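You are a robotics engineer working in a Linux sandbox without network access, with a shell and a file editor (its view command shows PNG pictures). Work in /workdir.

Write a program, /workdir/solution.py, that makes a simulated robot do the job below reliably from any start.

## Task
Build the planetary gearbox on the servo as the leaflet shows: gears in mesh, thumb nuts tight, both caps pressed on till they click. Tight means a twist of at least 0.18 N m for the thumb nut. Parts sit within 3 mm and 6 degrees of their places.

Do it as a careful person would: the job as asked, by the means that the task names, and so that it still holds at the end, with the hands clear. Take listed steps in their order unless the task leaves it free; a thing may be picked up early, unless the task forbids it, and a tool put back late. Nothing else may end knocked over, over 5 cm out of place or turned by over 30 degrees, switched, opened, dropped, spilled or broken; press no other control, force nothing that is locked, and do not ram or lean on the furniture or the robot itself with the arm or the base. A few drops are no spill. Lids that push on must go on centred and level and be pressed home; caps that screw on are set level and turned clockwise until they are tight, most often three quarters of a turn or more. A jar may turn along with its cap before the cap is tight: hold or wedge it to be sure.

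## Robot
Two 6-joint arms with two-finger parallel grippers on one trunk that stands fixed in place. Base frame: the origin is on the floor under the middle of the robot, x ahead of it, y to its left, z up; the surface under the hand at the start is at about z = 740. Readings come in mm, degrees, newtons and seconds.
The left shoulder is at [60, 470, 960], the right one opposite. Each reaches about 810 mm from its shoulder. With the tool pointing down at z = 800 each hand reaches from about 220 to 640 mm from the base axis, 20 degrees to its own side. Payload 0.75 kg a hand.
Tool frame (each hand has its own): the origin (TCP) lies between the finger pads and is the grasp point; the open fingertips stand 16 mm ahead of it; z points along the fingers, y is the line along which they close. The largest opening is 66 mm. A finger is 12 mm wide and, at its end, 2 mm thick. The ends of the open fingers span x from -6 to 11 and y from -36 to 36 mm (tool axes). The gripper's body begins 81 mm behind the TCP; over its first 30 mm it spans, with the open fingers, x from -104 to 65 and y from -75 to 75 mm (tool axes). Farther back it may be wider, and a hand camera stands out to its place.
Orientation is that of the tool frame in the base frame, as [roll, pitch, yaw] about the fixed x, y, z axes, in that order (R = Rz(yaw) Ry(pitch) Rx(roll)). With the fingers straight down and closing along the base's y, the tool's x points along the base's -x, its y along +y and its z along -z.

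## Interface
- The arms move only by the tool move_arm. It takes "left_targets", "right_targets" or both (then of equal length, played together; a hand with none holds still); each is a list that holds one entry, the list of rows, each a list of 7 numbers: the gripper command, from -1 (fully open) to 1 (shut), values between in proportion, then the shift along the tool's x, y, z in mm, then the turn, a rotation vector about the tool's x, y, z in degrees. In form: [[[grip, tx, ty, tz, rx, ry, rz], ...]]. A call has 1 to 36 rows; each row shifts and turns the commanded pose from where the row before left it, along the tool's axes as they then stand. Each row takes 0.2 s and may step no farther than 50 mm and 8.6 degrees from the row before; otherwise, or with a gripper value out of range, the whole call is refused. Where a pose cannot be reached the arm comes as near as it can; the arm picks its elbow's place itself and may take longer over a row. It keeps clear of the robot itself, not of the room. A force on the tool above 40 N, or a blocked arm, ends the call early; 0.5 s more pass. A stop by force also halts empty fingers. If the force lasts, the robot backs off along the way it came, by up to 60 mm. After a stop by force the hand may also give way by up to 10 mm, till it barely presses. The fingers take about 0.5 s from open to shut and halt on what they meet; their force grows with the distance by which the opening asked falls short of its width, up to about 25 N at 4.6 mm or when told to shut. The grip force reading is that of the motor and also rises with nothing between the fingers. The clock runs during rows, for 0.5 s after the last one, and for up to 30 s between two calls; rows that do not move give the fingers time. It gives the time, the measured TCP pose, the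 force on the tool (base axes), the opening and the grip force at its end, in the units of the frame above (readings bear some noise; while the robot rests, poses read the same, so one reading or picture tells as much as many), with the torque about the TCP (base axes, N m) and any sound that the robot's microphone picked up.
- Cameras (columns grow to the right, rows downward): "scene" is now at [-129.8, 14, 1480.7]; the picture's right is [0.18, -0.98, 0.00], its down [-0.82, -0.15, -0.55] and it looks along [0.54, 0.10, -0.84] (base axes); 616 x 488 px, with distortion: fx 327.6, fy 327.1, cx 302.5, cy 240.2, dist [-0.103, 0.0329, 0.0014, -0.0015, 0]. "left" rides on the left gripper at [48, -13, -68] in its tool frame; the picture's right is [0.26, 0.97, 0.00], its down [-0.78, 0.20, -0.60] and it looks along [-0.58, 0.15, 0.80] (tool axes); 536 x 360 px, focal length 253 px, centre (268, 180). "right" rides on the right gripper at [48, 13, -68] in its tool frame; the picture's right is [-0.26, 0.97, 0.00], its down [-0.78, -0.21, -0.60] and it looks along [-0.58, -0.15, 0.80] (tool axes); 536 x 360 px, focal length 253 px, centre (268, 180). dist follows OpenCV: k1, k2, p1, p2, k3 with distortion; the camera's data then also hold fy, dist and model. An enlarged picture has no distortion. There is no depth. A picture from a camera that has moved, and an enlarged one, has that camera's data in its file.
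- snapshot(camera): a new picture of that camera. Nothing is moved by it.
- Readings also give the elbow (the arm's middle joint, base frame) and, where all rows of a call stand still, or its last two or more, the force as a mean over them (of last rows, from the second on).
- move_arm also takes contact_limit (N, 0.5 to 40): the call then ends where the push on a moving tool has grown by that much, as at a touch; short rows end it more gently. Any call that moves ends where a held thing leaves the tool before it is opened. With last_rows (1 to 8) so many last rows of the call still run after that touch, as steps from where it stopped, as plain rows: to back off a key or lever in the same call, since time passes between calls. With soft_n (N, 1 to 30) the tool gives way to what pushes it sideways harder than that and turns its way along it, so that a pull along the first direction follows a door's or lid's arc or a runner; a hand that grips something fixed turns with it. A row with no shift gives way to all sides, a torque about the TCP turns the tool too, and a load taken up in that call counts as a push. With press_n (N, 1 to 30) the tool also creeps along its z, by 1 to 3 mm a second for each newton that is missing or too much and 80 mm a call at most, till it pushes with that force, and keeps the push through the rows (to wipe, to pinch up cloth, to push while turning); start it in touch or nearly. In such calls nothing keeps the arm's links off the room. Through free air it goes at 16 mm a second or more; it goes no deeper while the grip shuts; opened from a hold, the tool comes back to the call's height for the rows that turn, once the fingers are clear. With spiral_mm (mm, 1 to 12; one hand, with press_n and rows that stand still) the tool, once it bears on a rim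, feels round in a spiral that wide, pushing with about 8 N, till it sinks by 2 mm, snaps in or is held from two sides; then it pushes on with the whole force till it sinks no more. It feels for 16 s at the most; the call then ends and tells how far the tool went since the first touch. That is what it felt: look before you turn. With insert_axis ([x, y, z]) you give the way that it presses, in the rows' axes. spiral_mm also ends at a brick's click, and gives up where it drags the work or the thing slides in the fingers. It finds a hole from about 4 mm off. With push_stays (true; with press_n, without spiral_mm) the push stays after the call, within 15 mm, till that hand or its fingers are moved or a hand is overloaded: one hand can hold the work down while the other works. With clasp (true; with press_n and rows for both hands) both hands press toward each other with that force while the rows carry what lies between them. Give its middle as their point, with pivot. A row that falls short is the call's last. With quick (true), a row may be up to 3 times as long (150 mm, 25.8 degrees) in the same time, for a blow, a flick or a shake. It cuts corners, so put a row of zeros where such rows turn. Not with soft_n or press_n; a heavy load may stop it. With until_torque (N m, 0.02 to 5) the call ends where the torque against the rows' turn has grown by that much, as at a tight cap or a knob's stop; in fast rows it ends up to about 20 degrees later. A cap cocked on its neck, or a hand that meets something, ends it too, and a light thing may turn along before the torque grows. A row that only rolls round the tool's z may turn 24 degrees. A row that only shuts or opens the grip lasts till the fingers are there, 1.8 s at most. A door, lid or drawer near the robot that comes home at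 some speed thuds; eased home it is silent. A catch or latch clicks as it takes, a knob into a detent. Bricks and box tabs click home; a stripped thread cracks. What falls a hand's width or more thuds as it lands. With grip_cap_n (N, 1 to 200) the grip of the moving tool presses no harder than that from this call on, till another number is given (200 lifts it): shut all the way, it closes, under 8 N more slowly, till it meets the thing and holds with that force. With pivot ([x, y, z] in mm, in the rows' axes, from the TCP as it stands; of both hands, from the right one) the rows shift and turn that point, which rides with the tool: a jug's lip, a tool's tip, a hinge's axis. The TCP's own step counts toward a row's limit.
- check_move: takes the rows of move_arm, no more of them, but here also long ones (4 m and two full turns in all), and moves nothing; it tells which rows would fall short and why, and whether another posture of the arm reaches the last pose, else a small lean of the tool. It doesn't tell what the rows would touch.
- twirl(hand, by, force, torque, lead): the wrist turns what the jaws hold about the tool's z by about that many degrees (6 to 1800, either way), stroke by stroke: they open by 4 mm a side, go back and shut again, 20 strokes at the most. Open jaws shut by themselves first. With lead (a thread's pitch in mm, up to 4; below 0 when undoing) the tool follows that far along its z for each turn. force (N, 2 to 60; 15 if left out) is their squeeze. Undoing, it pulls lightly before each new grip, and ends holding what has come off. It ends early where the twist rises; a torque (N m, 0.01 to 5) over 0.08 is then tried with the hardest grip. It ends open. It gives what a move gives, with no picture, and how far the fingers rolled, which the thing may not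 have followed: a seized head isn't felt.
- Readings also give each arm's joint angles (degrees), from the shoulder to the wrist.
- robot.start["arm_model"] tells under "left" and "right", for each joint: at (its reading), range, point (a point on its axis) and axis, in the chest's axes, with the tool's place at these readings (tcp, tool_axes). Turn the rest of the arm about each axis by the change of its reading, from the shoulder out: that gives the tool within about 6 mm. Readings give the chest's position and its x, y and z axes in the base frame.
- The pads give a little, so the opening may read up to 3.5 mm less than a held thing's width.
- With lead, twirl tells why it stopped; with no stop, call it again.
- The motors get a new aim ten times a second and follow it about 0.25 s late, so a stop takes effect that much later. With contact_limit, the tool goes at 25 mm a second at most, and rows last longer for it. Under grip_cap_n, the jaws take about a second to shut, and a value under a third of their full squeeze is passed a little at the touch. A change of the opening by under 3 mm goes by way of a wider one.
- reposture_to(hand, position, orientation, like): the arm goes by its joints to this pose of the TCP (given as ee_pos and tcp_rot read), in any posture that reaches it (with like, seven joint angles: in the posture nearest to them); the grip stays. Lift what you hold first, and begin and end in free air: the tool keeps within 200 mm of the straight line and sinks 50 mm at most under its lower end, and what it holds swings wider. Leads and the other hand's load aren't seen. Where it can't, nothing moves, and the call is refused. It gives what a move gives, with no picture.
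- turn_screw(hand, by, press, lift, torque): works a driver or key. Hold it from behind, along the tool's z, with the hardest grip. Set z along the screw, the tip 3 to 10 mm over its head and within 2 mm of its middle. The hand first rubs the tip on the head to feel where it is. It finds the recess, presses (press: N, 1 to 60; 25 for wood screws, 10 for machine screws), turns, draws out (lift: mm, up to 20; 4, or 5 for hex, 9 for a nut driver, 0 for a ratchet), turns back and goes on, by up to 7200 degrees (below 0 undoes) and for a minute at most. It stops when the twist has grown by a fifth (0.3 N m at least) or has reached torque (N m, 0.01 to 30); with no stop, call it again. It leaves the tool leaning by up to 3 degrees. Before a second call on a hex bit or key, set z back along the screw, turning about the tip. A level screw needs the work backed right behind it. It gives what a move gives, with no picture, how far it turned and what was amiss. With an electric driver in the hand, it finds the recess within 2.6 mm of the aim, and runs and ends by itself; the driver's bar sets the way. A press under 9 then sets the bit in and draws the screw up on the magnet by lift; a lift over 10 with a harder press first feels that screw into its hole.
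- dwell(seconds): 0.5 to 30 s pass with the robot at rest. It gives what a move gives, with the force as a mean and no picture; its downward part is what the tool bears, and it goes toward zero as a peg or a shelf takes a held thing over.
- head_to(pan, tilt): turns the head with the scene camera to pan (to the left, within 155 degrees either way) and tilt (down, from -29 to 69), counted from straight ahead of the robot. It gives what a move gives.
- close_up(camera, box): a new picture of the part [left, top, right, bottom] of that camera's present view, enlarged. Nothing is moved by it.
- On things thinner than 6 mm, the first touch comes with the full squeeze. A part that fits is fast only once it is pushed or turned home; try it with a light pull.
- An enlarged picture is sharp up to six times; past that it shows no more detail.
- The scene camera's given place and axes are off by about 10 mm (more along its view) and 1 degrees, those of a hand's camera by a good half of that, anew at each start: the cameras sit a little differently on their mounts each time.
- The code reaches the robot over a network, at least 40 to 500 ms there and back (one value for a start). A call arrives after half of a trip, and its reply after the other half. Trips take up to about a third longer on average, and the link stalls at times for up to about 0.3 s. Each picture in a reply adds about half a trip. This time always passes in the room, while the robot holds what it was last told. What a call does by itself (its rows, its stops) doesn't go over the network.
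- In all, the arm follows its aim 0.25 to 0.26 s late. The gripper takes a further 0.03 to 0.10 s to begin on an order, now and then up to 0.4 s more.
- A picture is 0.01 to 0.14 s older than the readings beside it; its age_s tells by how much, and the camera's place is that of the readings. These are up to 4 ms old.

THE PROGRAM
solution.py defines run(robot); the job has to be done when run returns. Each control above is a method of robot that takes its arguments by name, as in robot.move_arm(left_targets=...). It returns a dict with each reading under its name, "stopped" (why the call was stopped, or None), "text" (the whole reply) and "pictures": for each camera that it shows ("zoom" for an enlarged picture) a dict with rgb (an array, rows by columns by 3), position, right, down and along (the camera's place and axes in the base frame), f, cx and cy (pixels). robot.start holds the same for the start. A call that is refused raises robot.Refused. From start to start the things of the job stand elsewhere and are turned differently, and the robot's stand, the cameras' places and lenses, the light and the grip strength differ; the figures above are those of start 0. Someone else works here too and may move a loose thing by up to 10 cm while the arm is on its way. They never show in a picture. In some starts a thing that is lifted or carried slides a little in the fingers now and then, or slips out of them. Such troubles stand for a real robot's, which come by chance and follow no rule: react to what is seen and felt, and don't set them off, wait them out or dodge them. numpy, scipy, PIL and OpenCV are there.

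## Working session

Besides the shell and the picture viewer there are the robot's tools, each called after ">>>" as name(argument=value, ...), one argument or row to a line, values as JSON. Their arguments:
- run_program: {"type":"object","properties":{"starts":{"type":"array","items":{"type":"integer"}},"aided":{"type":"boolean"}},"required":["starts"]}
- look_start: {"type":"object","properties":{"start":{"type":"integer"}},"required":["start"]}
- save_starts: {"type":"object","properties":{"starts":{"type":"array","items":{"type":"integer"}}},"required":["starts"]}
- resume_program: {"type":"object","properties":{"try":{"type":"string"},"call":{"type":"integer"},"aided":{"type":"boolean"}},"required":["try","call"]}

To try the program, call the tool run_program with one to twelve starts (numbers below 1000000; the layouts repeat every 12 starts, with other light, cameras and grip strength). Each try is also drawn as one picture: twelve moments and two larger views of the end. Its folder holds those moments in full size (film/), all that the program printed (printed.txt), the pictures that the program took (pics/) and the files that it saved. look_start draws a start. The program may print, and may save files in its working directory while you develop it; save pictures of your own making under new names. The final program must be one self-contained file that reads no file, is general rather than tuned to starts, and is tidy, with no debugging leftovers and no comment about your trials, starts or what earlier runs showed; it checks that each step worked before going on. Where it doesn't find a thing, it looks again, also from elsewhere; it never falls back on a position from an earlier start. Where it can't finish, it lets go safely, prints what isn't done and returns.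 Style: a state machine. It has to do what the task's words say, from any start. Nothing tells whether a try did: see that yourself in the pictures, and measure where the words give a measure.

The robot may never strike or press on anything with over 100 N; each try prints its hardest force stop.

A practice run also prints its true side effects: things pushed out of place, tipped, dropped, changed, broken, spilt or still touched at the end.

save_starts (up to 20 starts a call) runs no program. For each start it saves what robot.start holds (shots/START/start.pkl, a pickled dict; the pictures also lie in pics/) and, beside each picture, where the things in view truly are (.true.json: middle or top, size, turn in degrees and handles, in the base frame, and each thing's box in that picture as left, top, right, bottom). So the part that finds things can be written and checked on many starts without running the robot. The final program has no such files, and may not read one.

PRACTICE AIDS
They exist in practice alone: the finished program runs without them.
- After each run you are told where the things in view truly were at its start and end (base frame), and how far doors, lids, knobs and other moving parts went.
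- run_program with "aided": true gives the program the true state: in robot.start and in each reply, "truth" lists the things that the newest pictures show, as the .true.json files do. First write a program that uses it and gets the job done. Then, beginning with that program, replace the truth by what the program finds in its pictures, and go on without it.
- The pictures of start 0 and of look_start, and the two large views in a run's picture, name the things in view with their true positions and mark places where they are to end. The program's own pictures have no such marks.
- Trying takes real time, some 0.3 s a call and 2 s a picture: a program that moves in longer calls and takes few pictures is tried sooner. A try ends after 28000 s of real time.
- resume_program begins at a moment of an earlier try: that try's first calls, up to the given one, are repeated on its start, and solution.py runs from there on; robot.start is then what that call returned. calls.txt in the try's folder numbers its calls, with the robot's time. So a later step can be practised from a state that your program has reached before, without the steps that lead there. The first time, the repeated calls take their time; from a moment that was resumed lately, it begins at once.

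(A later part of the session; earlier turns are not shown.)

```bash
cd /workdir/dev; cat src/00_head.py src/10_geom.py src/20_vision.py
```

```text
"""Builds the planetary gearbox on the servo, in the leaflet's order.

Units are mm, degrees and newtons; poses are 4 x 4 matrices in the base frame unless named otherwise.
"""
import itertools

import cv2
import numpy as np
from numpy.linalg import inv, norm
from scipy.optimize import least_squares
from scipy.spatial.transform import Rotation

cv2.setNumThreads(1)

EDGE_SLOPE = 0.04     # step of log brightness per pixel that counts as half an edge
EDGE_NOISE = 3.0      # pixels of doubt per edge point, allowing for errors that neighbours share


class Trouble(Exception):
    """A step did not go as planned."""
# ---------------------------------------------------------------- geometry

def rot(axis, degrees):
    return Rotation.from_euler(axis, degrees, degrees=True).as_matrix()


def rotvec(matrix):
    return np.degrees(Rotation.from_matrix(matrix).as_rotvec())


def frame(position=(0, 0, 0), axes=np.eye(3)):
    pose = np.eye(4)
    pose[:3, :3], pose[:3, 3] = axes, position
    return pose


def nudge(step):
    """Pose of a small motion: shift in mm, then rotation vector in degrees."""
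    return frame(step[:3], cv2.Rodrigues(np.radians(np.asarray(step[3:6], float)))[0])


def gap(a, b):
    """The small motion that leads from pose a to pose b, in a's axes."""
    step = inv(a) @ b
    return np.r_[step[:3, 3], rotvec(step[:3, :3])]


def place(pose, points):
    return np.asarray(points, float) @ pose[:3, :3].T + pose[:3, 3]


def polar(radius, degrees):
    return radius * np.array([np.cos(np.radians(degrees)), np.sin(np.radians(degrees))])


def bearing(vector):
    return np.degrees(np.arctan2(vector[1], vector[0]))


def wrap(degrees, period=360.0):
    return (degrees + period / 2) % period - period / 2


def raised(pose, height):
    return frame((0, 0, height)) @ pose


def lean(pose):
    """Angle between a pose's z axis and the vertical."""
    return np.degrees(np.arccos(np.clip(pose[2, 2], -1, 1)))


def about_y(radians):
    cos, sin = np.cos(radians), np.sin(radians)
    return np.array([[cos, 0, sin], [0, 1, 0], [-sin, 0, cos]])


def about_z(radians):
    cos, sin = np.cos(radians), np.sin(radians)
    return np.array([[cos, -sin, 0], [sin, cos, 0], [0, 0, 1]])
# ---------------------------------------------------------------- fitting models to pictures

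class Shape:
    """Upright bodies of revolution, given as (x, y, profile).

    A profile runs upward round the outside. Its rows hold radius, height and the weights of three
    kinds of edge: the rim as an outline, the rim as a crease, and the flank that starts there.
    """

    def __init__(self, bodies, blockers=(), spacing=0.8):
        self.bodies = [(np.array([x, y, 0.0]), np.array(profile, float)) for x, y, profile in bodies]
        self.solids = [(x, y, min(a[0], b[0]), a[1], b[1]) for x, y, profile in bodies
                       for a, b in zip(profile, profile[1:]) if b[1] > a[1] + 0.5 and min(a[0], b[0]) > 0.5]
        self.solids += list(blockers)
        self.spacing = spacing

    def edges(self, eye):
        """Points, tangents and weights of the edges that an eye at this place sees."""
        found = []
        for centre, profile in self.bodies:
            found += self._lathe(centre, profile, eye - centre)
        points, tangents, weights = (np.concatenate(part) for part in zip(*found))
        keep = weights > 0
        keep[keep] = ~hidden(points[keep], eye, self.solids)
        return points[keep], tangents[keep], weights[keep]

    def _lathe(self, centre, profile, eye):
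        runs = np.diff(profile[:, :2], axis=0)
        normals = runs[:, ::-1] * [1, -1] / norm(runs, axis=1)[:, None]
        for k, (r, z, outline, crease, flank) in enumerate(profile[:-1]):
            if k and (outline or crease):
                count = int(np.clip(2 * np.pi * r / self.spacing, 24, 240))
                angle = np.arange(count) * 2 * np.pi / count
                cos, sin = np.cos(angle), np.sin(angle)
                out, up = eye[0] * cos + eye[1] * sin - r, eye[2] - z
                before, after = (n[0] * out + n[1] * up > 0 for n in normals[k - 1:k + 1])
                convex = runs[k - 1, 0] * runs[k, 1] > runs[k - 1, 1] * runs[k, 0]
                yield (centre + np.c_[r * cos, r * sin, np.full(count, z)], np.c_[-sin, cos, 0 * sin],
                       np.where(before & after, crease, outline * convex * (before ^ after)))
            if flank:
                grazing = (r - normals[k, 1] * (eye[2] - z) / normals[k, 0]) / np.hypot(*eye[:2])
                length = norm(runs[k])
                share = np.linspace(0, 1, int(length / self.spacing) + 4)[1:-1, None]
                for side in (-1, 1) if abs(grazing) < 1 else ():
                    angle = np.arctan2(eye[1], eye[0]) + side * np.arccos(grazing)
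                    spread = np.array([[np.cos(angle), np.sin(angle), 0], [0, 0, 1]])
                    yield (centre + (profile[k, :2] + share * runs[k]) @ spread,
                           np.tile(runs[k] @ spread / length, (len(share), 1)), np.full(len(share), flank))


def hidden(points, eye, solids, skin=0.25):
    """Which points lie behind one of the upright cylinders (x, y, radius, bottom, top)."""
    if not len(solids):
        return np.zeros(len(points), bool)
    x, y, radius, bottom, top = np.array(solids, float).T[:, :, None]
    ray = eye - points
    dx, dy = points[:, 0] - x, points[:, 1] - y
    a = ray[:, 0] ** 2 + ray[:, 1] ** 2
    b = dx * ray[:, 0] + dy * ray[:, 1]
    root = b * b - a * (dx * dx + dy * dy - (radius - skin) ** 2)
    half = np.sqrt(np.maximum(root, 0))
    low, high = (bottom + skin - points[:, 2]) / ray[:, 2], (top - skin - points[:, 2]) / ray[:, 2]
    enter = np.maximum(np.maximum((-b - half) / a, np.minimum(low, high)), 0)
    leave = np.minimum((-b + half) / a, np.maximum(low, high))
    return ((root > 0) & (leave > enter)).any(axis=0)


class View:
    """A picture without distortion, with what is needed to find edges in it."""

    def __init__(self, picture):
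        self.rgb = picture["rgb"]
        self.f = picture["f"]
        self.centre = np.array([picture["cx"], picture["cy"]])
        self.size = np.array(self.rgb.shape[1::-1])
        self.tone = np.log(cv2.GaussianBlur(self.rgb.astype(np.float32), (0, 0), 0.8) + 18)
        self.free = np.ones(self.rgb.shape[:2], np.uint8)
        self._slopes = None

    def project(self, points):
        return points[:, :2] / points[:, 2:] * self.f + self.centre

    def blank(self, points, margin=3):
        """Leaves out the convex patch that these points (camera axes) cover."""
        hull = cv2.convexHull(np.clip(self.project(points), -9000, 9000).astype(np.int32))
        cv2.fillConvexPoly(self.free, hull, 0)
        cv2.polylines(self.free, [hull], True, 0, 2 * int(margin) + 1)

    def usable(self, pixels):
        inside = ((pixels > 2) & (pixels < self.size - 3)).all(axis=1)
        u, v = np.clip(pixels, 0, self.size - 1).astype(int).T
        return inside & (self.free[v, u] > 0)

    def trace(self, shape, pose):
        """The shape's edges at a pose: model points, pixels, normals in the picture, weights."""
        points, tangents, weights = shape.edges(inv(pose)[:3, 3])
        pixels = self.project(place(pose, points))
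        along = self.project(place(pose, points + 0.01 * tangents)) - pixels
        normals = along[:, ::-1] * [1, -1] / norm(along, axis=1)[:, None]
        return points, pixels, normals, weights

    def steps(self, pixels, normals, reach):
        """Places and strengths (0 to 1) of the colour steps along each normal."""
        offsets = np.arange(-reach - 1.5, reach + 1.6, 0.5)
        line = pixels[:, None] + offsets[:, None] * normals[:, None]
        across = 1.5 * normals[:, None, ::-1] * [1, -1]
        tone = sum(cv2.remap(self.tone, (line + k * across).astype(np.float32), None, cv2.INTER_LINEAR,
                             borderMode=cv2.BORDER_REPLICATE) for k in (-1, 0, 1)) / 3
        slope = norm(tone[:, 4:] - tone[:, :-4], axis=2) / 2
        left, mid, right = slope[:, :-2], slope[:, 1:-1], slope[:, 2:]
        peak = (mid >= left) & (mid > right)
        where = offsets[3:-3] + 0.25 * (left - right) / np.where(peak, left - 2 * mid + right, -1)
        return where, peak * mid ** 2 / (mid ** 2 + EDGE_SLOPE ** 2)

    def slopes(self):
        """Edge strength at half size for eight directions of the normal."""
        if self._slopes is None:
            small = cv2.resize(self.tone, None, fx=0.5, fy=0.5, interpolation=cv2.INTER_AREA)
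            gx, gy = (cv2.Sobel(small, cv2.CV_32F, *order, scale=1 / 16) for order in ((1, 0), (0, 1)))
            xx, xy, yy = ((a * b).sum(axis=2) for a, b in ((gx, gx), (gx, gy), (gy, gy)))
            power = xx + yy
            strength = power / (power + EDGE_SLOPE ** 2) * self.free[::2, ::2]
            maps = []
            for angle in np.arange(8) * np.pi / 8:
                c, s = np.cos(angle), np.sin(angle)
                share = (c * c * xx + 2 * c * s * xy + s * s * yy) / (power + 1e-9)
                maps.append(cv2.GaussianBlur((strength * share ** 4).astype(np.float32), (0, 0), 1.0))
            self._slopes = np.array(maps)
        return self._slopes

    def slide(self, pixels, normals, weights, reach):
        """Edge score of an outline for every shift of up to `reach` pixels, in steps of two."""
        half = int(reach / 2) + 1
        maps = np.pad(self.slopes(), ((0, 0), (2 * half, 2 * half), (2 * half, 2 * half)))
        bins = np.round(np.arctan2(normals[:, 1], normals[:, 0]) * 8 / np.pi).astype(int) % 8
        corners = np.round((pixels - 0.5) / 2).astype(int) + half
        score = np.zeros((2 * half + 1, 2 * half + 1), np.float32)
        limit = np.array(maps.shape[:0:-1]) - 2 * half - 1
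        for k in np.flatnonzero(((corners >= 0) & (corners <= limit)).all(axis=1)):
            u, v = corners[k]
            score += weights[k] * maps[bins[k], v:v + 2 * half + 1, u:u + 2 * half + 1]
        return score / weights.sum(), half


def pixel_jacobian(view, pose, points):
    """How the pixels of model points move with a small motion of the model: (points, 2, 6)."""
    seen = place(pose, points)
    lens = np.zeros((len(points), 2, 3))
    lens[:, 0, 0] = lens[:, 1, 1] = 1
    lens[:, :, 2] = -seen[:, :2] / seen[:, 2:]
    shift = lens * (view.f / seen[:, 2])[:, None, None] @ pose[:3, :3]
    return np.concatenate([shift, np.radians(np.cross(points[:, None], shift))], axis=2)


class Fit:
    """A model's pose in the camera's axes, how well the picture supports it, and how surely."""

    def __init__(self, pose, score, share, info):
        self.pose, self.score, self.share, self.info = pose, score, share, info


def refine(views, shape, pose, prior, spread, widths=(4, 3, 2, 1.5, 1, 1)):
    """Draws a model onto the edges near it. `spread` is the doubt about the prior pose."""
    spread = np.asarray(spread, float)
    stiffness = np.diag(spread ** -2.0) if spread.ndim == 1 else inv(spread)
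    fit = Fit(pose, 0.0, 0.0, np.zeros((6, 6)))
    for width in widths:
        rows, offsets, strengths, weights, total = [], [], [], [], 0
        for view in views:
            points, pixels, normals, weight = view.trace(shape, pose)
            keep = view.usable(pixels)
            total += weight.sum()
            if keep.any():
                where, strength = view.steps(pixels[keep], normals[keep], int(2.5 * width + 1))
                rows.append(np.einsum("ni,nij->nj", normals[keep], pixel_jacobian(view, pose, points[keep])))
                offsets.append(where), strengths.append(strength), weights.append(weight[keep])
        if not rows:
            return fit
        rows, offsets, strengths, weights = map(np.concatenate, (rows, offsets, strengths, weights))
        step, pull = np.zeros(6), stiffness @ gap(pose, prior)
        for _ in range(4):
            miss = offsets - (rows @ step)[:, None]
            odds = strengths * np.exp(-0.5 * (miss / width) ** 2)
            trust = weights / (odds.sum(axis=1) + 0.15) / (EDGE_NOISE * width) ** 2
            info = (rows.T * (trust * odds.sum(axis=1))) @ rows
            step = np.linalg.solve(info + stiffness, rows.T @ (trust * (odds * offsets).sum(axis=1)) + pull)
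        pose = pose @ nudge(step)
        fit = Fit(pose, weights @ odds.max(axis=1) / weights.sum(), weights.sum() / total, info)
    return fit


def search(view, shape, poses, spread, reach, keep=3):
    """Finds a model up to `reach` mm across the view from one of the poses. Best fit first."""
    spread = np.asarray(spread, float)
    stiffness = np.diag(spread ** -2.0) if spread.ndim == 1 else inv(spread)
    leads = []
    for pose in poses:
        points, pixels, normals, weights = view.trace(shape, pose)
        pick = slice(None, None, max(1, len(points) // 250))
        score, half = view.slide(pixels[pick], normals[pick], weights[pick], reach * view.f / pose[2, 3])
        peaks = np.argwhere(score == cv2.dilate(score, np.ones((5, 5))))
        for v, u in peaks[np.argsort(-score[tuple(peaks.T)])[:keep]]:
            leads.append((score[v, u], pose, 2.0 * (np.array([u, v]) - half), points[pick]))
    fits = []
    for _, prior, shift, points in sorted(leads, key=lambda lead: -lead[0])[:keep]:
        pose, goal = prior, view.project(place(prior, points)) + shift
        for _ in range(2):
            rows = pixel_jacobian(view, pose, points).reshape(-1, 6) / np.sqrt(len(points))
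            miss = (goal - view.project(place(pose, points))).ravel() / np.sqrt(len(points))
            pose = pose @ nudge(np.linalg.solve(rows.T @ rows + stiffness, rows.T @ miss + stiffness @ gap(pose, prior)))
        fits.append(refine([view], shape, pose, prior, spread))
    return sorted(fits, key=lambda fit: -fit.score * fit.share)
```

```bash
cd /workdir/dev; cat src/30_parts.py src/40_arm.py; cat build.py debug.py
```

```text
# ---------------------------------------------------------------- the kit

PLATE_TOP, CARRIER_TOP, PIN_TOP, SHAFT_TOP, STUD_TOP = 44.0, 48.0, 72.0, 90.0, 86.0
SERVO_RADIUS, PIN_CIRCLE, STUD_CIRCLE = 74.0, 30.0, 64.0


def bore(radius, height):
    return [(radius + 0.85, height, 0.6, 0.6, 0), (radius, height - 0.85, 1, 0.6, 0), (radius, 0, 0, 0, 0)]


def post(radius, foot, top):
    return [(radius + 5, foot, 0, 0, 0), (radius, foot, 0, 0.5, 1), (radius, top - 1.3, 1, 0, 0),
            (radius - 1.3, top, 1, 0, 0), (0, top, 0, 0, 0)]


def gear(height, hole):
    return [(0, 13, 0, 0, 0), (11.8, 12.9, 0.4, 0, 0), (11.8, 13, 0, 0.3, 0), (9.92, 13, 0, 0.6, 1),
            (9.92, height, 1, 1, 0)] + bore(hole, height)


def cap(radius, height, edge, dot):
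    return [(0, 0, 0, 0, 0), (radius - edge, 0, 1, 0, 0), (radius, edge, 1, 0, 1), (radius, height - edge, 1, 0.6, 0),
            (radius - edge, height, 1, 0, 0), (dot, height, 0, 1, 0), (0, height, 0, 0, 0)]


class Kind:
    """One kind of part. `waist` is the width that is gripped, with the fingertips `hold` above its foot."""

    def __init__(self, name, radius, height, waist, hold, profile, extras=(), blockers=()):
        self.name, self.radius, self.height, self.waist, self.hold = name, radius, height, waist, hold
        self.bodies = [(0, 0, profile)] + list(extras)
        self.blockers = list(blockers)
        self.shape = Shape(self.bodies, self.blockers, spacing=0.5 if radius < 30 else 1.2)


RING = Kind("ring gear", 54.5, 17.5, 12, 6, [
    (48, 0, 0, 0, 0), (54.5, 0, 1, 0, 1), (54.5, 17.3, 1, 1, 0), (47.9, 17.3, 0.3, 0.3, 0), (47.8, 16, 0, 0, 0)])
BUSH = Kind("flanged bush", 9, 22, 12, 10, [
    (0, 0, 0, 0, 0), (8.95, 0, 0.6, 0, 0), (8.95, 1.5, 1, 0.6, 0), (5.93, 1.5, 0, 0.6, 1), (5.93, 22, 1, 0.6, 0),
    (4.2, 22, 1, 0.3, 0), (4.2, 0, 0, 0, 0)])
PLANET = Kind("planet gear", 17, 22, 20, 14.5, gear(22, 6.15), blockers=[(0, 0, 15.5, 0, 12)])
SUN = Kind("sun gear", 17, 31, 20, 20, gear(31, 4.2), blockers=[(0, 0, 15.5, 0, 12)])
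MAGNET = Kind("magnet cap", 9, 13.8, 18, 3.5, cap(8.93, 13.8, 0.5, 4))
SLEEVE = Kind("spacer sleeve", 7.5, 30, 15, 19, [
    (0, 0, 0, 0, 0), (7.5, 0, 1, 0, 1), (7.5, 30, 1, 1, 0), (4.15, 30, 0.6, 0.6, 0), (3.3, 29.1, 0, 0, 0)])
COVER = Kind("cover", 74, 21.4, 36, 8, [
    (0, 4.4, 0, 0, 0), (73.8, 4.4, 0, 0, 0), (73.8, 4.5, 1, 1, 0), (72.1, 4.5, 0, 0.7, 0), (17.9, 4.5, 0, 1, 1),
    (17.9, 21.3, 1, 1, 0), (11.1, 21.3, 1, 0.5, 0), (11.1, 0, 0, 0, 0)],
    extras=[(*polar(STUD_CIRCLE, angle), [(9, 4.5, 0, 0, 0), (6.7, 4.5, 0, 1, 0), (4, 4.5, 0, 1, 0), (0, 4.5, 0, 0, 0)])
            for angle in (60, 180, 300)])
NUT = Kind("thumb nut", 13, 14, 26, 4.5, [
    (0, 0, 0, 0, 0), (8, 0, 0.5, 0, 0.5), (8, 5, 0, 0, 0), (12.9, 5, 1, 0, 1), (12.9, 14, 1, 1, 0)] + bore(3.3, 14))
ENCODER = Kind("encoder cap", 22, 17, 44, 5, cap(21.9, 17, 1, 9.1))


def servo_shape(carrier=0.0, mounted=()):
    """The servo with its pins turned by `carrier`, and with the parts (kind, position) that sit on it."""
    kinds = [kind for kind, _ in mounted]
    bodies = [(0, 0, [(0, 38.1, 0, 0, 0), (74, 38.1, 1, 0, 0), (73.65, PLATE_TOP, 1, 1, 0), (0, PLATE_TOP, 0, 0, 0)]),
              (0, 0, post(3.95, 49.3, SHAFT_TOP))]
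    if RING not in kinds:
        bodies.append((0, 0, [(60, PLATE_TOP, 0, 0, 0), (47.1, PLATE_TOP, 0, 0.5, 0), (47.1, 46, 1, 1, 0),
                              (45.1, CARRIER_TOP, 1, 0, 0), (0, CARRIER_TOP, 0, 0, 0)]))
    bodies += [(*polar(PIN_CIRCLE, carrier + angle), post(3.95, CARRIER_TOP, PIN_TOP)) for angle in (0, 120, 240)]
    bodies += [(*polar(STUD_CIRCLE, angle), post(2.95, PLATE_TOP, STUD_TOP)) for angle in (60, 180, 300)]
    blockers = []
    for kind, (x, y, z) in mounted:
        bodies += [(x + dx, y + dy, np.array(profile) + [0, z, 0, 0, 0]) for dx, dy, profile in kind.bodies]
        blockers += [(x, y, radius, low + z, high + z) for _, _, radius, low, high in kind.blockers]
    shape = Shape(bodies, blockers, spacing=1.0)
    if RING in kinds:
        shape.solids = [solid for solid in shape.solids if solid[2] != RING.radius]
        shape.solids += [(*polar(49, angle), 5.5, PLATE_TOP, 61) for angle in range(0, 360, 8)]
    return shape


class Fingers:
    """The outline of both fingers in the tool's frame, at a given opening."""

    def __init__(self, width):
        self.half = max(width, 0) / 2

    def corners(self, side, back):
        """The four corners of a finger's cross-section, so far back from its tip."""
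        inner = self.half + 0.1 * back
        outer = self.half + 2 + 0.43 * back
        far, near = -1.85 - 0.355 * back, 7.93 + 0.195 * back
        return np.array([[x, side * y, 16 - back] for x in (far, near) for y in (inner, outer)])

    def edges(self, eye):
        share = np.linspace(0.06, 0.94, 30)[:, None]
        lines = []
        for side in (-1, 1):
            tip = self.corners(side, 0)
            lines += [(tip[0], tip[2]), (tip[0], self.corners(side, 45)[0]), (tip[3], self.corners(side, 22)[3])]
        points = np.concatenate([a + share * (b - a) for a, b in lines])
        tangents = np.repeat([(b - a) / norm(b - a) for a, b in lines], len(share), axis=0)
        return points, tangents, np.ones(len(points))

    def patches(self):
        """Convex pieces that cover the fingers as the hand's camera sees them."""
        for side in (-1, 1):
            yield np.vstack([self.corners(side, 0), self.corners(side, 62)])
            yield np.array([[x, side * y, z] for x, z in ((16, -16), (-10, -16), (24, -34), (24, -46), (-20, -46))
                            for y in (self.half + 7, self.half + 45)])
# ---------------------------------------------------------------- the arms

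TOOL_LENGTH, FOREARM, UPPER_ARM = 199.72, 300.0, np.array([59.5, 0.0, 300.0])
FINGERS_DOWN = np.diag([-1.0, 1.0, -1.0])
OPEN_WIDTH = 66.0
JOINT_LOW = np.array([-170, -95, 20, -120, 14, -168.0])
JOINT_HIGH = np.array([170, 69, 165, 120, 122, 168.0])
FRICTION = np.array([0.16, 0.9, 0.33, 0.22, 0.28, 0.3])    # degrees by which a moving joint trails its command


class Arm:
    """One arm: its kinematics with calibrated errors, its camera, and moves that allow for friction."""

    def __init__(self, robot, side):
        self.robot, self.side = robot, side
        self.sign = -1 if side == "left" else 1
        self.shoulder = np.add(robot.start["chest position"], robot.start["arm_model"][side]["point"][1])
        self.offsets = np.zeros(6)
        self.droop = np.array([0, -1.2, -0.2, 0, 0, 0])
        self.heading = np.zeros(6)
        self.grip = -1.0
        self.sounds = ""
        self._read(robot.start)
        self.command, self.in_step = self.forward(self.joints), False
        picture = robot.start["pictures"][side]
        self.focal, self.centre = picture["f"], np.array([picture["cx"], picture["cy"]])
        self.size = np.array(picture["rgb"].shape[1::-1])
        self.stated_mount = inv(self.forward(self.joints)) @ camera_pose(picture)
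        self.mount = self.stated_mount

    # kinematics

    def forward(self, joints):
        a, b, c, d, e, f = np.radians(joints)
        axes = about_z(self.sign * a) @ about_y(b)
        elbow = self.shoulder + axes @ UPPER_ARM
        axes = axes @ about_y(c)
        wrist = elbow + FOREARM * axes[:, 2]
        axes = axes @ about_z(self.sign * d) @ about_y(e) @ about_z(self.sign * f)
        return frame(wrist + TOOL_LENGTH * axes[:, 2], axes)

    def inverse(self, pose):
        """Joint angles for a pose; the arm is stretched out where the pose is too far away."""
        wrist = pose[:3, 3] - TOOL_LENGTH * pose[:3, 2] - self.shoulder
        upper, crook = norm(UPPER_ARM), np.arctan2(UPPER_ARM[0], UPPER_ARM[2])
        bend = np.arccos(np.clip((wrist @ wrist - upper ** 2 - FOREARM ** 2) / (2 * upper * FOREARM), -1, 1))
        swing = np.arctan2(wrist[1], wrist[0])
        lift = (np.arctan2(np.hypot(*wrist[:2]), wrist[2]) - crook
                - np.arctan2(FOREARM * np.sin(bend), upper + FOREARM * np.cos(bend)))
        hand = (about_z(swing) @ about_y(lift + bend + crook)).T @ pose[:3, :3]
        return np.degrees([self.sign * swing, lift, bend + crook, self.sign * np.arctan2(hand[1, 2], hand[0, 2]),
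                           np.arccos(np.clip(hand[2, 2], -1, 1)), self.sign * np.arctan2(hand[2, 1], -hand[2, 0])])

    def solve(self, pose):
        """The joint readings at which the tool truly has this pose."""
        return self.inverse(pose) - self.offsets

    def reaches(self, pose, spare=0.0):
        joints = self.solve(pose)
        return bool((joints >= JOINT_LOW + spare).all() and (joints <= JOINT_HIGH).all())

    def distance(self, point):
        return np.hypot(*(point[:2] - self.shoulder[:2]))

    def stance(self, point, tilt=0.0, roll=0.0):
        """A tool pose with the fingers down, tilted outward and rolled; at roll 0 the camera is on the near side."""
        swing = bearing(np.asarray(point) - self.shoulder)
        return frame(point, rot("z", swing) @ rot("y", -tilt) @ rot("z", roll) @ FINGERS_DOWN)

    def _attitude(self, pose):
        axes = rot("z", -bearing(pose[:3, 3] - self.shoulder)) @ pose[:3, :3] @ FINGERS_DOWN
        return Rotation.from_matrix(axes).as_euler("XYZ", degrees=True)

    def _with_attitude(self, point, attitude):
        return frame(point, rot("z", bearing(point - self.shoulder)) @ rot("XYZ", attitude) @ FINGERS_DOWN)

    @property
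    def tool(self):
        return self.forward(self.joints + self.offsets)

    # readings

    def _polish(self, joints, pose):
        """Joint angles that agree with a pose reading, which has finer steps than they have."""
        here = self.forward(joints)
        rows = np.array([gap(here, self.forward(joints + 0.01 * unit)) * 100 for unit in np.eye(6)]).T
        return joints + np.linalg.solve(rows.T @ rows + 0.3 * np.eye(6), rows.T @ gap(here, pose))

    def _read(self, reply):
        side = self.side
        pose = frame(reply[side + "_ee_pos"], rot("xyz", reply[side + "_tcp_rot"]))
        self.joints = self._polish(np.delete(reply[side + "_joint angles"], 2), pose)
        self.width = reply[side + "_width"]
        self.force = np.array(reply[side + "_wrist_force"])
        self.reply = reply

    def call(self, control, **options):
        """Runs one of the robot's own controls, after which the commanded pose is no longer known."""
        self._read(getattr(self.robot, control)(**options))
        self.in_step = False
        self.command = self.forward(self.joints + self.droop + self.heading * FRICTION)
        return self.reply

    def rest(self, seconds=0.5):
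        self._read(self.robot.dwell(seconds=seconds))

    # moves

    def _send(self, commands, **options):
        """Plays commanded poses as rows. Tells whether all of them ran."""
        rows = []
        for command in commands:
            step = gap(self.command, command)
            count = int(max(norm(step[:3]) / 48, norm(step[3:]) / 8.4)) + 1
            for k in range(count, 0, -1):
                step = gap(self.command, command) / k
                rows.append([float(self.grip), *map(float, step)])
                self.command = self.command @ nudge(step)
        for first in range(0, len(rows), 36):
            self._read(self.robot.move_arm(**{self.side + "_targets": [rows[first:first + 36]]}, **options))
            if self.reply["stopped"]:
                self.command, self.in_step = self.forward(self.joints), False
                self.heading = np.zeros(6)
                return False
        return True

    def follow(self, path, still=0, **options):
        """Goes through joint readings, leading each joint by the amount that friction holds it back."""
        start = last = self.joints
        aim = self.inverse(self.command)
        commands = []
        for joints in path:
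            moving = np.abs(joints - last) > 0.04
            self.heading = np.where(moving, np.sign(joints - last), self.heading)
            last = np.where(moving, joints, last)
            aim = np.where(moving, joints + self.droop + self.heading * FRICTION, aim)
            aim[2] = max(aim[2], 15)
            commands.append(self.forward(aim))
        done = self._send(commands + commands[-1:] * still, **options)
        return done

    def learn(self, before):
        """Takes the lag of the joints that have just moved freely as their droop."""
        moved = (self.joints - before) * self.heading > 0.25
        lag = self.inverse(self.command) - self.joints - self.heading * FRICTION
        self.droop = np.where(moved, self.droop + np.where(np.abs(lag - self.droop) > 0.5, 1, 0.4) * (lag - self.droop),
                              self.droop)

    def line(self, start, goal, step=40.0, turn=7.0):
        """Joint readings along a straight line between two tool poses."""
        first, last = self._attitude(start), self._attitude(goal)
        run = goal[:3, 3] - start[:3, 3]
        count = int(max(norm(run) / step, norm(last - first) / turn)) + 1
        return [self.solve(self._with_attitude(start[:3, 3] + share * run, first + share * (last - first)))
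                for share in np.arange(1, count + 1) / count]

    def move(self, *goals, step=40.0, ease=4.0):
        """Goes through free air by straight lines, slowly over the last `ease` mm."""
        path, here = [], self.tool
        for goal in goals:
            path += self.line(here, goal, step)
            here = goal
        before = path[-2] if len(path) > 1 else self.joints
        length = max(norm(gap(self.forward(before), self.forward(path[-1])) * [1, 1, 1, 2, 2, 2]), 1e-6)
        if length > 2 * ease:
            path[-1:-1] = [path[-1] + (before - path[-1]) * ease * k / length for k in (1.0, 0.3)]
        if not self.follow(path, still=1):
            raise Trouble(f"the {self.side} arm was stopped on its way")
        self.learn(before)

    def settle(self, goal, across=0.6, along=1.5, tries=6):
        """Corrects small errors until the tool is within the given mm of the goal, sideways and in height."""
        for _ in range(tries):
            miss = self.tool[:3, 3] - goal[:3, 3]
            twist = norm(gap(self.tool, goal)[3:])
            log("   settle", miss, twist)  #D
            if np.hypot(*miss[:2]) < across and abs(miss[2]) < along and twist < 1.0:
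                return True
            before = self.joints
            self.follow([self._cheapest(goal)], still=1)
            self.learn(before)
        return False

    def _cheapest(self, goal):
        """Joint readings that bring the TCP to the goal while the wrist, which sticks and slips, stays as it is."""
        joints = self.solve(goal)
        keep = np.abs(joints - self.joints) < [0, 0, 0, 0.45, 0.45, 0.5]
        joints = np.where(keep, self.joints, joints)
        here = self.forward(joints + self.offsets)[:3, 3]
        rows = np.array([self.forward(joints + self.offsets + 0.01 * unit)[:3, 3] - here for unit in np.eye(6)[:3]]).T * 100
        joints[:3] += np.linalg.solve(rows.T @ rows + 0.05 * np.eye(3), rows.T @ (goal[:3, 3] - here))
        return joints

    def synchronise(self):
        """Makes the commanded pose known again, by naming it outright. For free air only."""
        if not self.in_step:
            command = self.forward(self.joints + [0, -1.2, -0.2, 0, 0, 0])
            self._read(self.robot.reposture_to(
                hand=self.side, position=command[:3, 3].tolist(),
                orientation=Rotation.from_matrix(command[:3, :3]).as_euler("xyz", degrees=True).tolist()))
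            self.command, self.in_step = command, True
            self.droop = np.array([0, -1.2, -0.2, 0, 0, 0])

    def jaws(self, width, **options):
        """Opens the fingers to a width, or shuts them with width 0."""
        self.grip = 1 - 2 * width / OPEN_WIDTH
        self._send([self.command] * 2, **options)

    # the hand's camera

    def look(self, point=None, radius=0.0, masked=True):
        """A picture from the hand's camera, enlarged round a ball where one is given."""
        if point is None:
            picture = self.robot.snapshot(camera=self.side)["pictures"][self.side]
        else:
            picture = enlarged(self.robot, self.side, place(inv(self.tool @ self.mount), point), radius,
                               self.focal, self.centre, self.size)
        self.joints = self._polish(self.joints, camera_pose(picture) @ inv(self.stated_mount))
        view = View(picture)
        view.eye = self.tool @ self.mount
        for patch in Fingers(self.width).patches() if masked else ():
            view.blank(place(inv(self.mount), patch), 1.5 * view.f / self.focal)
        return view


def camera_pose(picture):
    u, _, v = np.linalg.svd(np.array([picture["right"], picture["down"], picture["along"]]).T)
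    return frame(picture["position"], u @ v)


def enlarged(robot, camera, point, radius, focal, centre, size):
    """A close-up that holds a ball, whose middle is given in the camera's axes."""
    half = np.clip(radius * focal / max(point[2], 1), size[1] / 12, size[1] / 2) * size / size[1]
    middle = np.clip(point[:2] / max(point[2], 1) * focal + centre, half, size - half)
    return robot.close_up(camera=camera, box=[*map(float, middle - half), *map(float, middle + half)])["pictures"]["zoom"]
import sys,glob,re
mode=sys.argv[1] if len(sys.argv)>1 else 'debug'
out=[]
for f in sorted(glob.glob('/workdir/dev/src/*.py')):
    out.append(open(f).read().strip('\n'))
s='\n\n\n'.join(out)+'\n'
if mode=='final':
    s=''.join(l for l in s.splitlines(True) if not l.rstrip().endswith('#D'))
else:
    s+='\n\n'+open('/workdir/dev/debug.py').read()
    if mode=='exp': s+='\n\n'+open(f'/workdir/dev/exp/{sys.argv[2]}.py').read()
    s+='\nrun=wrap_run(run)\n' if mode!='lib' else ''
compile(s,'solution.py','exec')
open('/workdir/dev/lib.py' if mode=='lib' else '/workdir/solution.py','w').write(s)
print(mode,len(s.splitlines()),'lines')
import time as _time, pickle as _pickle, traceback as _tb, os as _os
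np.set_printoptions(precision=2, suppress=True, linewidth=220)
_D = dict(t=0.0, n=0, log=None, pics=[], truth=None, k=0)
def log(*a):
    s = '%4d %6.1f ' % (_D['n'], _D['t']) + ' '.join(('%.2f' % x) if isinstance(x, (float, np.floating)) else str(x) for x in a)
    if _D['log'] is None: print(s)
    else: _D['log'].write(s + '\n'); _D['log'].flush()
def overlay(view, items, sc=1):
    im = cv2.resize(np.ascontiguousarray(view.rgb[:, :, ::-1]), None, fx=sc, fy=sc, interpolation=cv2.INTER_CUBIC)
    for k, (shape, pose) in enumerate(items):
        px = view.trace(shape, pose)[1]
        for u in ((px[view.usable(px)] + .5) * sc - .5).round().astype(int):
            im[u[1], u[0]] = [(255, 0, 255), (0, 255, 0), (255, 255, 0)][k % 3]
    return im
def shot(tag, view, items=(), **extra):
    if _D['log'] is None: return
    _os.makedirs('dbg', exist_ok=True); _D['k'] += 1
    name = 'dbg/%04d_%s' % (_D['n'], tag.replace(' ', '_'))
    im = overlay(view, items); cv2.putText(im, name[4:], (4, 14), 0, .5, (0, 255, 255), 1); cv2.imwrite(name + '.jpg', im, [1, 92])
    _pickle.dump(dict(png=cv2.imencode('.png', view.rgb)[1], f=view.f, centre=view.centre, free=np.packbits(view.free), eye=getattr(view, 'eye', None), poses=[p for s, p in items], **extra), open(name + '.pkl', 'wb'))
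class _Spy:
    def __init__(s, r): s._r = r; s.start = r.start; s.Refused = r.Refused; _D['truth'] = r.start.get('truth'); s._f = open('replies.txt', 'w')
    def __getattr__(s, name):
        def call(**k):
            _D['n'] += 1
            try: r = getattr(s._r, name)(**k)
            except s._r.Refused as e:
                log('REFUSED', name, e); _D['n'] -= 1; raise
            _D['t'] = r.get('time_s', _D['t'])
            if r.get('truth'): _D['truth'] = r['truth']
            odd = [l for l in r['text'].splitlines() if not l.startswith(('time_s', 'left_', 'right_', 'chest', 'head pan', 'left joints', 'right joints', 'taken')) and 'it has an f' not in l]
            if odd: log('  >>', name, ' | '.join(odd))
            s._f.write('%d %s %s\n%s\n' % (_D['n'], name, {a: (np.round(b, 2).tolist() if 'targets' in a else b) for a, b in k.items()}, r['text'])); s._f.flush()
            return r
        return call
def wrap_run(inner):
    def outer(robot):
        _D['log'] = open('log.txt', 'w'); t0 = _time.time(); c0 = _time.process_time()
        try: inner(_Spy(robot))
        except Exception:
            log(_tb.format_exc()); print(_tb.format_exc()[-700:])
        log('real %.0f s, cpu %.0f s' % (_time.time() - t0, _time.process_time() - c0))
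    return outer
```

```bash
cd /workdir/dev; cat t_fing.py t_servo.py t_kin.py mont.py; cat ../solution.py | tail -80
```

```text
from t_servo import *
from scipy.optimize import least_squares
from scipy.sparse import lil_matrix
groups=[]
for st in range(12):
    s=pickle.load(open(f'/workdir/shots/{st}/start.pkl','rb'))
    for side in ('left','right'):
        pics=[(s['pictures'][side],s[side+'_width'])]
        if st in (0,5,9): pics+=[(e['pic'],e['w']) for e in pickle.load(open(f'/workdir/runs/004_start{st}/log.pkl','rb')) if e['tag'].startswith('fing') and e['side']==side and e['w']>20]
        groups.append((side,[(View(p),w) for p,w in pics]))
print([w for v,w in groups[0][1]])
def mount(side):
    s=1 if side=='left' else -1; al=np.array([-.5766,.1527*s,.8027]); al/=np.linalg.norm(al); r=np.array([.256*s,.9667,0]); r-=al*(al@r); r/=np.linalg.norm(r)
    return frame([47.7,-12.5*s,-68],np.c_[r,np.cross(al,r),al])
def lines(g,w):
    x0,x1,kb,kb2,kc,kc2,th,dh,zt=g; out=[]
    for s in (-1,1):
        h=w/2+dh
        out+=[((-x0,s*h,zt),(x1,s*h,zt)),((-x0,s*h,zt),(-x0-kb*45,s*(h+kb2*45),zt-45)),((x1,s*(h+th),zt),(x1+kc*25,s*(h+th+kc2*25),zt-25))]
    out=np.array(out); u=np.linspace(.06,.94,25)[None,:,None]
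    return (out[:,:1]*(1-u)+out[:,1:]*u).reshape(-1,3),np.repeat(out[:,1]-out[:,0],25,0)
SGN=-1;g=np.array([6,6,.1,0,.3,.35,2,0,16.]); nG=len(g)
def dark(v): return cv2.GaussianBlur(v.rgb.max(2).astype('f4'),(0,0),.7)
# coarse start: tip corners from the dark mask
def cam(i,x): return inv(mount(groups[i][0])@nudge(x[nG+6*i:nG+6*i+6]))
x=np.r_[g,np.zeros(6*len(groups))]
for sig in (30,15,10,8,5,3,2,1.5,1,1):
    data=[]
    for i,(side,vs) in enumerate(groups):
        for v,w in vs:
            T=cam(i,x); P,Tn=lines(x[:nG],w); px=v.project(place(T,P)); t=v.project(place(T,P+.001*Tn))-px; n=t[:,::-1]*[1,-1]/np.linalg.norm(t,axis=1)[:,None]
            n*=np.repeat([1,-1,1,-1,1,-1],25)[:,None]*SGN
            sc=v.f/253.3; R=int(2.2*sig*sc+2); o=np.arange(-R,R+.1,.5); ln=(px[:,None]+o[:,None]*n[:,None]).astype('f4')
            pr=cv2.remap(dark(v),ln,None,cv2.INTER_LINEAR,borderMode=cv2.BORDER_REPLICATE)
            if sig==30 and i==0 and w>65 and sc<1.1: print((pr[:,-10:].mean(1)-pr[:,:10].mean(1)).reshape(6,-1).mean(1))
            gr=np.zeros_like(pr); gr[:,2:-2]=(pr[:,4:]-pr[:,:-4])*(np.roll(pr,3,1)[:,2:-2]<75)
            sco=np.clip(gr,0,None)**.3*(gr>15)*np.exp(-.5*(o/sig/sc)**2); k=sco.argmax(1).clip(4,len(o)-5); ii=np.arange(len(k))
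            win=k[:,None]+np.arange(-4,5); gw=np.clip(gr[ii[:,None],win],0,None)**2+1e-9; d=(gw*o[win]).sum(1)/gw.sum(1)
            ok=v.usable(px)&(sco.max(1)>0); data.append((i,v,w,px+d[:,None]*n,n,ok))
    def res(x):
        r=[((v.project(place(cam(i,x),lines(x[:nG],w)[0]))-e)*n).sum(1)*ok for i,v,w,e,n,ok in data]
        return np.r_[np.concatenate(r),(x[nG:].reshape(-1,6)/[4,4,4,.6,.6,.6]).ravel()*1.,(x[:nG]-g)/[.3,.3,.2,.02,.2,.2,.5,.3,.01]]
    sp=lil_matrix((len(res(x)),len(x))); sp[:,:nG]=1
    for k,dd in enumerate(data): sp[k*150:k*150+150,nG+6*dd[0]:nG+6*dd[0]+6]=1
    for k in range(len(x)-nG): sp[len(data)*150+k,nG+k]=1
    s=least_squares(res,x,jac_sparsity=sp,loss='soft_l1',f_scale=max(sig/3,.5),max_nfev=12,x_scale='jac',tr_options=dict(atol=1e-10,btol=1e-10,maxiter=2000)); x=s.x
r=s.fun[:len(data)*150].reshape(len(data),6,25); print('g',x[:nG].round(3),'med',np.median(np.abs(r[r!=0]))); print(np.median(r[[d[5].sum()>0 and groups[d[0]][0]=='left' for d in data]],axis=0)[:,::3])
M=x[nG:].reshape(-1,6); print(M[::2].mean(0),M[1::2].mean(0),M.std(0)); print(M[[0,10,18]])
ims=[]
for k in (0,1,3,8):
    i,v,w,e,n,ok=data[k]; im=np.ascontiguousarray(v.rgb[:,:,::-1])
    for u in v.project(place(cam(i,x),lines(x[:nG],w)[0])).round().astype(int): cv2.circle(im,tuple(map(int,u)),1,(255,0,255),-1)
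    ims.append(im)
mont(ims,2)
print(np.c_[M,[np.mean([(np.abs(r[k])[r[k]!=0]<.7).sum()/150 for k,d in enumerate(data) if d[0]==i]) for i in range(24)]])
ims=[]
for k,d in enumerate(data):
  i,v,w,e,n,ok=d
  if v.f>300 and i in (10,11):
    im=cv2.resize(np.ascontiguousarray((v.rgb[:,:,::-1]/255.)**.5*255).astype('u1'),None,fx=1.5,fy=1.5)
    for u in ((v.project(place(cam(i,x),lines(x[:nG],w)[0]))+.5)*1.5-.5).round().astype(int): cv2.circle(im,tuple(map(int,u)),1,(255,0,255),-1)
    ims.append(im[60:420])
mont([ims[0],ims[1],ims[3],ims[4]],2)
import sys; exec(open('/workdir/dev/base1.py').read()); from mont import *
from numpy.linalg import inv
Rotation=Rot; EDGE_SLOPE=0.04; EDGE_NOISE=3
exec(open('/workdir/dev/vis.py').read())
def pin(r,z0,z1): return [(r+5,z0,0,0,0),(r,z0,0,.5,1),(r,z1-1.3,1,0,0),(r-1.3,z1,1,0,0),(0,z1,0,0,0)]
def servo(yaw=0,car=0):
    B=[(0,0,[(0,38.1,0,0,0),(74,38.1,1,0,0),(73.65,44,1,1,0),(0,44,0,0,0)]),(0,0,[(60,44,0,0,0),(47.1,44,0,.5,0),(47.1,46,1,1,0),(45.1,48,1,0,0),(0,48,0,0,0)]),(0,0,pin(4,49.3,90))]
    B+=[(30*np.cos(a),30*np.sin(a),pin(4,48,72)) for a in np.radians(car+np.array([0,120,240]))]
    B+=[(64.1*np.cos(a),64.1*np.sin(a),pin(2.95,44,86)) for a in np.radians(yaw+np.array([60,180,300]))]
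    return Shape(B,spacing=1.2)
def given(pic):
    u,_,vt=np.linalg.svd(np.array([pic['right'],pic['down'],pic['along']]).T); return frame(pic['position'],u@vt)
def show(view,shape,pose,im=None,col=(255,0,255),sc=1):
    if im is None: im=cv2.resize(np.ascontiguousarray(view.rgb[:,:,::-1]),None,fx=sc,fy=sc,interpolation=cv2.INTER_CUBIC)
    px=view.trace(shape,pose)[1]
    for u in ((px[view.usable(px)]+.5)*sc-.5).round().astype(int): im[u[1],u[0]]=col
    return im
if __name__=='__main__':
  out={}; ims=[]; S=servo()
  for st in (0,5,9):
    L=[e for e in pickle.load(open(f'/workdir/runs/005_start{st}/log.pkl','rb')) if e['kind']=='pic']; out[st]=[]; t0=time.time()
    for e in L:
        v=View(e['pic']); G=given(e['pic']); T0=inv(G)@frame([540,120,749])
        poses=[]
        for s in (.96,1,1.04):
          for yw in (-3,0,3):
            T=T0@nudge([0,0,0,0,0,yw]); T[:3,3]*=s; poses.append(T)
        f=search(v,S,poses,[30,30,30,5,5,5],45)[0]
        f=refine([v],S,f.pose,f.pose,[30,30,30,5,5,5],(6,4,3,2,1.5,1,1,1))
        C=frame([540,120,749])@inv(f.pose); out[st].append((e['p'],e['R'],C,f.score,ik('left',e['cp'],e['cR']),f.info,G))
        ims.append(lab(show(v,S,f.pose)[:,:,::-1],round(f.score,2)))
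    print(st,np.array([o[3] for o in out[st]]),time.time()-t0)
  pickle.dump(out,open('/tmp/cal.pkl','wb')); mont(ims[::5],4,scale=.6)
from t_servo import *
from scipy.optimize import least_squares
D=pickle.load(open('/tmp/cal.pkl','rb'))
def axes(side,q):
    s=SG[side]; out=[]; R=np.eye(3); p=SH[side].copy()
    for j,(ax,off) in enumerate((('z',0),('y',[59.5,0,300]),('y',[0,0,300]),('z',0),('y',0),('z',[0,0,199.72]))):
        out.append((p.copy(),R[:,'xyz'.index(ax)]*(s if ax=='z' else 1))); R=R@rot(ax,q[j]*(s if ax=='z' else 1))
        if off: p=p+R@off
    return out,p,R
def torque(side,q):
    A,p,R=axes(side,q); m=[(1,(A[1][0]+A[2][0])/2,1),(.8,(A[2][0]+A[3][0])/2,2),(1,p-R[:,2]*120,5)]
    return np.array([sum(mm*np.cross(c-A[j][0],[0,0,-9.81e-3])@A[j][1] for mm,c,k in m if k>=j) for j in range(6)])
for st,d in D.items():
    Q=np.array([ik('left',o[0],o[1]) for o in d]); TQ=np.array([torque('left',q) for q in Q]); M0=inv(frame(d[0][0],d[0][1]))@d[0][6]
    E=np.array([o[4] for o in d])-Q
    for name,F in (('offs',lambda x,i:0),('sag',lambda x,i:x[:6]*TQ[i]),('sag+sign',lambda x,i:x[:6]*TQ[i]+x[6:12]*np.tanh(TQ[i]/.02)),('sag+e',lambda x,i:x[:6]*TQ[i]+x[6:12]*E[i]),('sag+gain',lambda x,i:x[:6]*TQ[i]+x[6:12]*(Q[i]-Q.mean(0))/57)):
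        def res(x):
            r=[]
            for i,o in enumerate(d):
                T=frame(*fk('left',Q[i]+x[:6]+F(x[12:],i)))@M0@nudge(x[6:12]); g=inv(frame([540,120,790]))
                e=g@T@inv(o[2])@inv(g); r.append(np.r_[e[:3,3],rotvec(e[:3,:3])*3])
            return np.r_[np.concatenate(r),x*.05]
        s=least_squares(res,np.zeros(24),loss='soft_l1'); r=s.fun[:-24].reshape(-1,6)/[1,1,1,3,3,3]
        print(st,name,'rms',r.std(0),'off',s.x[:6],'mnt',s.x[6:12],'\n      ',s.x[12:18],s.x[18:])
import pickle,cv2,sys,numpy as np
def mont(ims,n=3,out='/tmp/m.png',scale=1):
    h=max(i.shape[0] for i in ims); w=max(i.shape[1] for i in ims)
    ims=[cv2.copyMakeBorder(i,0,h-i.shape[0],0,w-i.shape[1],cv2.BORDER_CONSTANT) for i in ims]
    while len(ims)%n: ims.append(ims[0]*0)
    m=np.vstack([np.hstack(ims[i:i+n]) for i in range(0,len(ims),n)])
    if scale!=1: m=cv2.resize(m,None,fx=scale,fy=scale,interpolation=cv2.INTER_AREA if scale<1 else cv2.INTER_CUBIC)
    cv2.imwrite(out,m)
def lab(rgb,t):
    im=np.ascontiguousarray(rgb[:,:,::-1]); cv2.putText(im,str(t),(4,14),0,.5,(0,255,255),1); return im
import numpy as np, cv2, pickle, time, os, sys
from scipy.spatial.transform import Rotation as Rot
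np.set_printoptions(precision=2, suppress=True, linewidth=200)
def rot(axis,deg): return Rot.from_euler(axis,deg,degrees=True).as_matrix()
def rvec(R): return np.degrees(Rot.from_matrix(R).as_rotvec())
SH={'left':np.array([60.,470,960]),'right':np.array([60.,-470,960])}
SG={'left':-1,'right':1}
def fk(side,q):
    s=SG[side]
    R=rot('z',s*q[0])@rot('y',q[1]); p=SH[side]+R@[59.5,0,300]
    R=R@rot('y',q[2]); p=p+R@[0,0,300]
    R=R@rot('z',s*q[3])@rot('y',q[4])@rot('z',s*q[5])
    return p+R[:,2]*199.72,R
def ik(side,p,R):
    s=SG[side]; w=p-R[:,2]*199.72-SH[side]; az=np.degrees(np.arctan2(w[1],w[0])); r=np.hypot(w[0],w[1]); d=np.linalg.norm(w)
    a=np.hypot(59.5,300); be=np.degrees(np.arctan2(59.5,300)); c=(d*d-a*a-9e4)/(2*a*300)
    if abs(c)>1: return None
    el=np.arccos(c); sh=np.degrees(np.arctan2(r,w[2])-np.arctan2(300*np.sin(el),a+300*np.cos(el)))-be; el=np.degrees(el)+be
    e=Rot.from_matrix((rot('z',az)@rot('y',sh+el)).T@R).as_euler('ZYZ',degrees=True)
    return np.array([s*az,sh,el,s*e[0],e[1],s*e[2]])
def pose(side,p,tilt=0,yaw=0):
    d=np.array(p)-SH[side]; az=np.degrees(np.arctan2(d[1],d[0]))
    return rot('z',az)@rot('y',-tilt)@rot('z',yaw)@np.diag([-1.,1,-1])
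LOG=[]
class Arm:
    def __init__(s, robot, side):
        s.robot, s.side = robot, side
        s.read(robot.start); s.cp, s.cR = s.p.copy(), s.R.copy(); s.g=-1
    def read(s, r):
        s.p=np.array(r[s.side+'_ee_pos']); s.R=rot('xyz',r[s.side+'_tcp_rot']); s.q=np.delete(r[s.side+'_joint angles'],2); s.f=np.array(r[s.side+'_wrist_force']); s.w=r[s.side+'_width']; s.last=r
    def row(s,p,R):
        r=[s.g]+list(s.cR.T@(p-s.cp))+list(rvec(s.cR.T@R)); s.cp,s.cR=p,R; return [float(v) for v in r]
    def jrows(s,q,n=1):
        q0=ik(s.side,s.cp,s.cR); p,R=fk(s.side,q)
        n=max(n,int(np.linalg.norm(p-s.cp)/25+1),int(np.abs(q-q0).max()/7+1),int(np.linalg.norm(rvec(s.cR.T@R))/6+1))
        return [s.row(*fk(s.side,q0+(q-q0)*(i+1)/n)) for i in range(n)]
    def note(s,r,tag):
        s.read(r); LOG.append(dict(kind='move',tag=tag,side=s.side,p=s.p,R=s.R,q=s.q,cp=s.cp,cR=s.cR,f=s.f,m=r[s.side+'_moment'],t=r['time_s'],text=r['text'],w=s.w)); return r
    def goq(s,q,tag='',still=0,n=1,**k):
        return s.note(s.robot.move_arm(**{s.side+'_targets':[s.jrows(np.array(q,float),n)+[[s.g,0,0,0,0,0,0]]*still]},**k),tag)
    def go(s,p,R,**k): return s.goq(ik(s.side,np.array(p,float),R),**k)
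    def sync(s,p,R,tag='sync'):
        r=s.robot.reposture_to(hand=s.side,position=[float(v) for v in p],orientation=[float(v) for v in Rot.from_matrix(R).as_euler('xyz',degrees=True)])
        s.cp,s.cR=np.array(p,float),R; return s.note(r,tag)
    def snap(s, box=None, tag=''):
        r=s.robot.snapshot(camera=s.side) if box is None else s.robot.close_up(camera=s.side, box=[float(b) for b in box])
        pic=list(r['pictures'].values())[0]
        LOG.append(dict(kind='pic',tag=tag,side=s.side,p=s.p,R=s.R,q=s.q,w=s.w,cp=s.cp,cR=s.cR,pic=pic,box=box,truth=r.get('truth')))
        return pic
def save(): pickle.dump(LOG,open('log.pkl','wb'))
def run(robot):
    L=Arm(robot,'left'); Rr=Arm(robot,'right')
    p=[330,-250,950]; r=Rr.sync(p,pose('right',p)); print(r['text'][:300])
    p=[460,180,900]; r=L.sync(p,pose('left',p)); print(r['time_s'],L.p-p)
    q0=ik('left',L.cp,L.cR)
    for j in range(6):
        e=np.eye(6)[j]
        L.goq(q0+3*e,tag=f'j{j}')
        for k in range(1,11): L.goq(q0+(3-.25*k)*e,tag=f'j{j}')
        L.goq(q0-3*e,tag=f'j{j}')
        for k in range(1,11): L.goq(q0-(3-.25*k)*e,tag=f'j{j}')
    L.goq(q0); L.note(robot.dwell(seconds=2),'dwell')
    r=L.sync(p,pose('left',p)); print(r['time_s'],L.p-p)
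    r=L.sync(p,pose('left',p)); print(r['time_s'],L.p-p)
    # calibration views
    S=np.array([t for t in robot.start['truth'] if 'servo' in t['name']][0]['centre'])+[0,0,10]
    rng=np.random.default_rng(1); n=0
    while n<26:
        p=np.array([rng.uniform(280,560),rng.uniform(0,400),rng.uniform(900,960)]); R=pose('left',p,rng.choice([0,0,15,30]),rng.uniform(-120,120))
        q=ik('left',p,R)
        if q is None or q[2]<25 or q[4]<20: continue
        C=p+R@[48,-12.5,-69]; Rc=R@np.array([[.255,.967,0],[-.777,.205,-.596],[-.577,.152,.803]]).T
        c=Rc.T@(S-C); uv=c[:2]/c[2]*253.3+[268,180]; h=253.3*125/np.linalg.norm(c)
        if c[2]<0 or not(190<uv[0]<350 and .6*h<uv[1]<150): continue
        n+=1
        L.goq(q+rng.choice([-1,1],6)*3); L.goq(q,tag='view')
        L.snap([max(0,uv[0]-1.5*h),max(0,uv[1]-h),min(536,uv[0]+1.5*h),uv[1]+h],tag='view')
    save()
```

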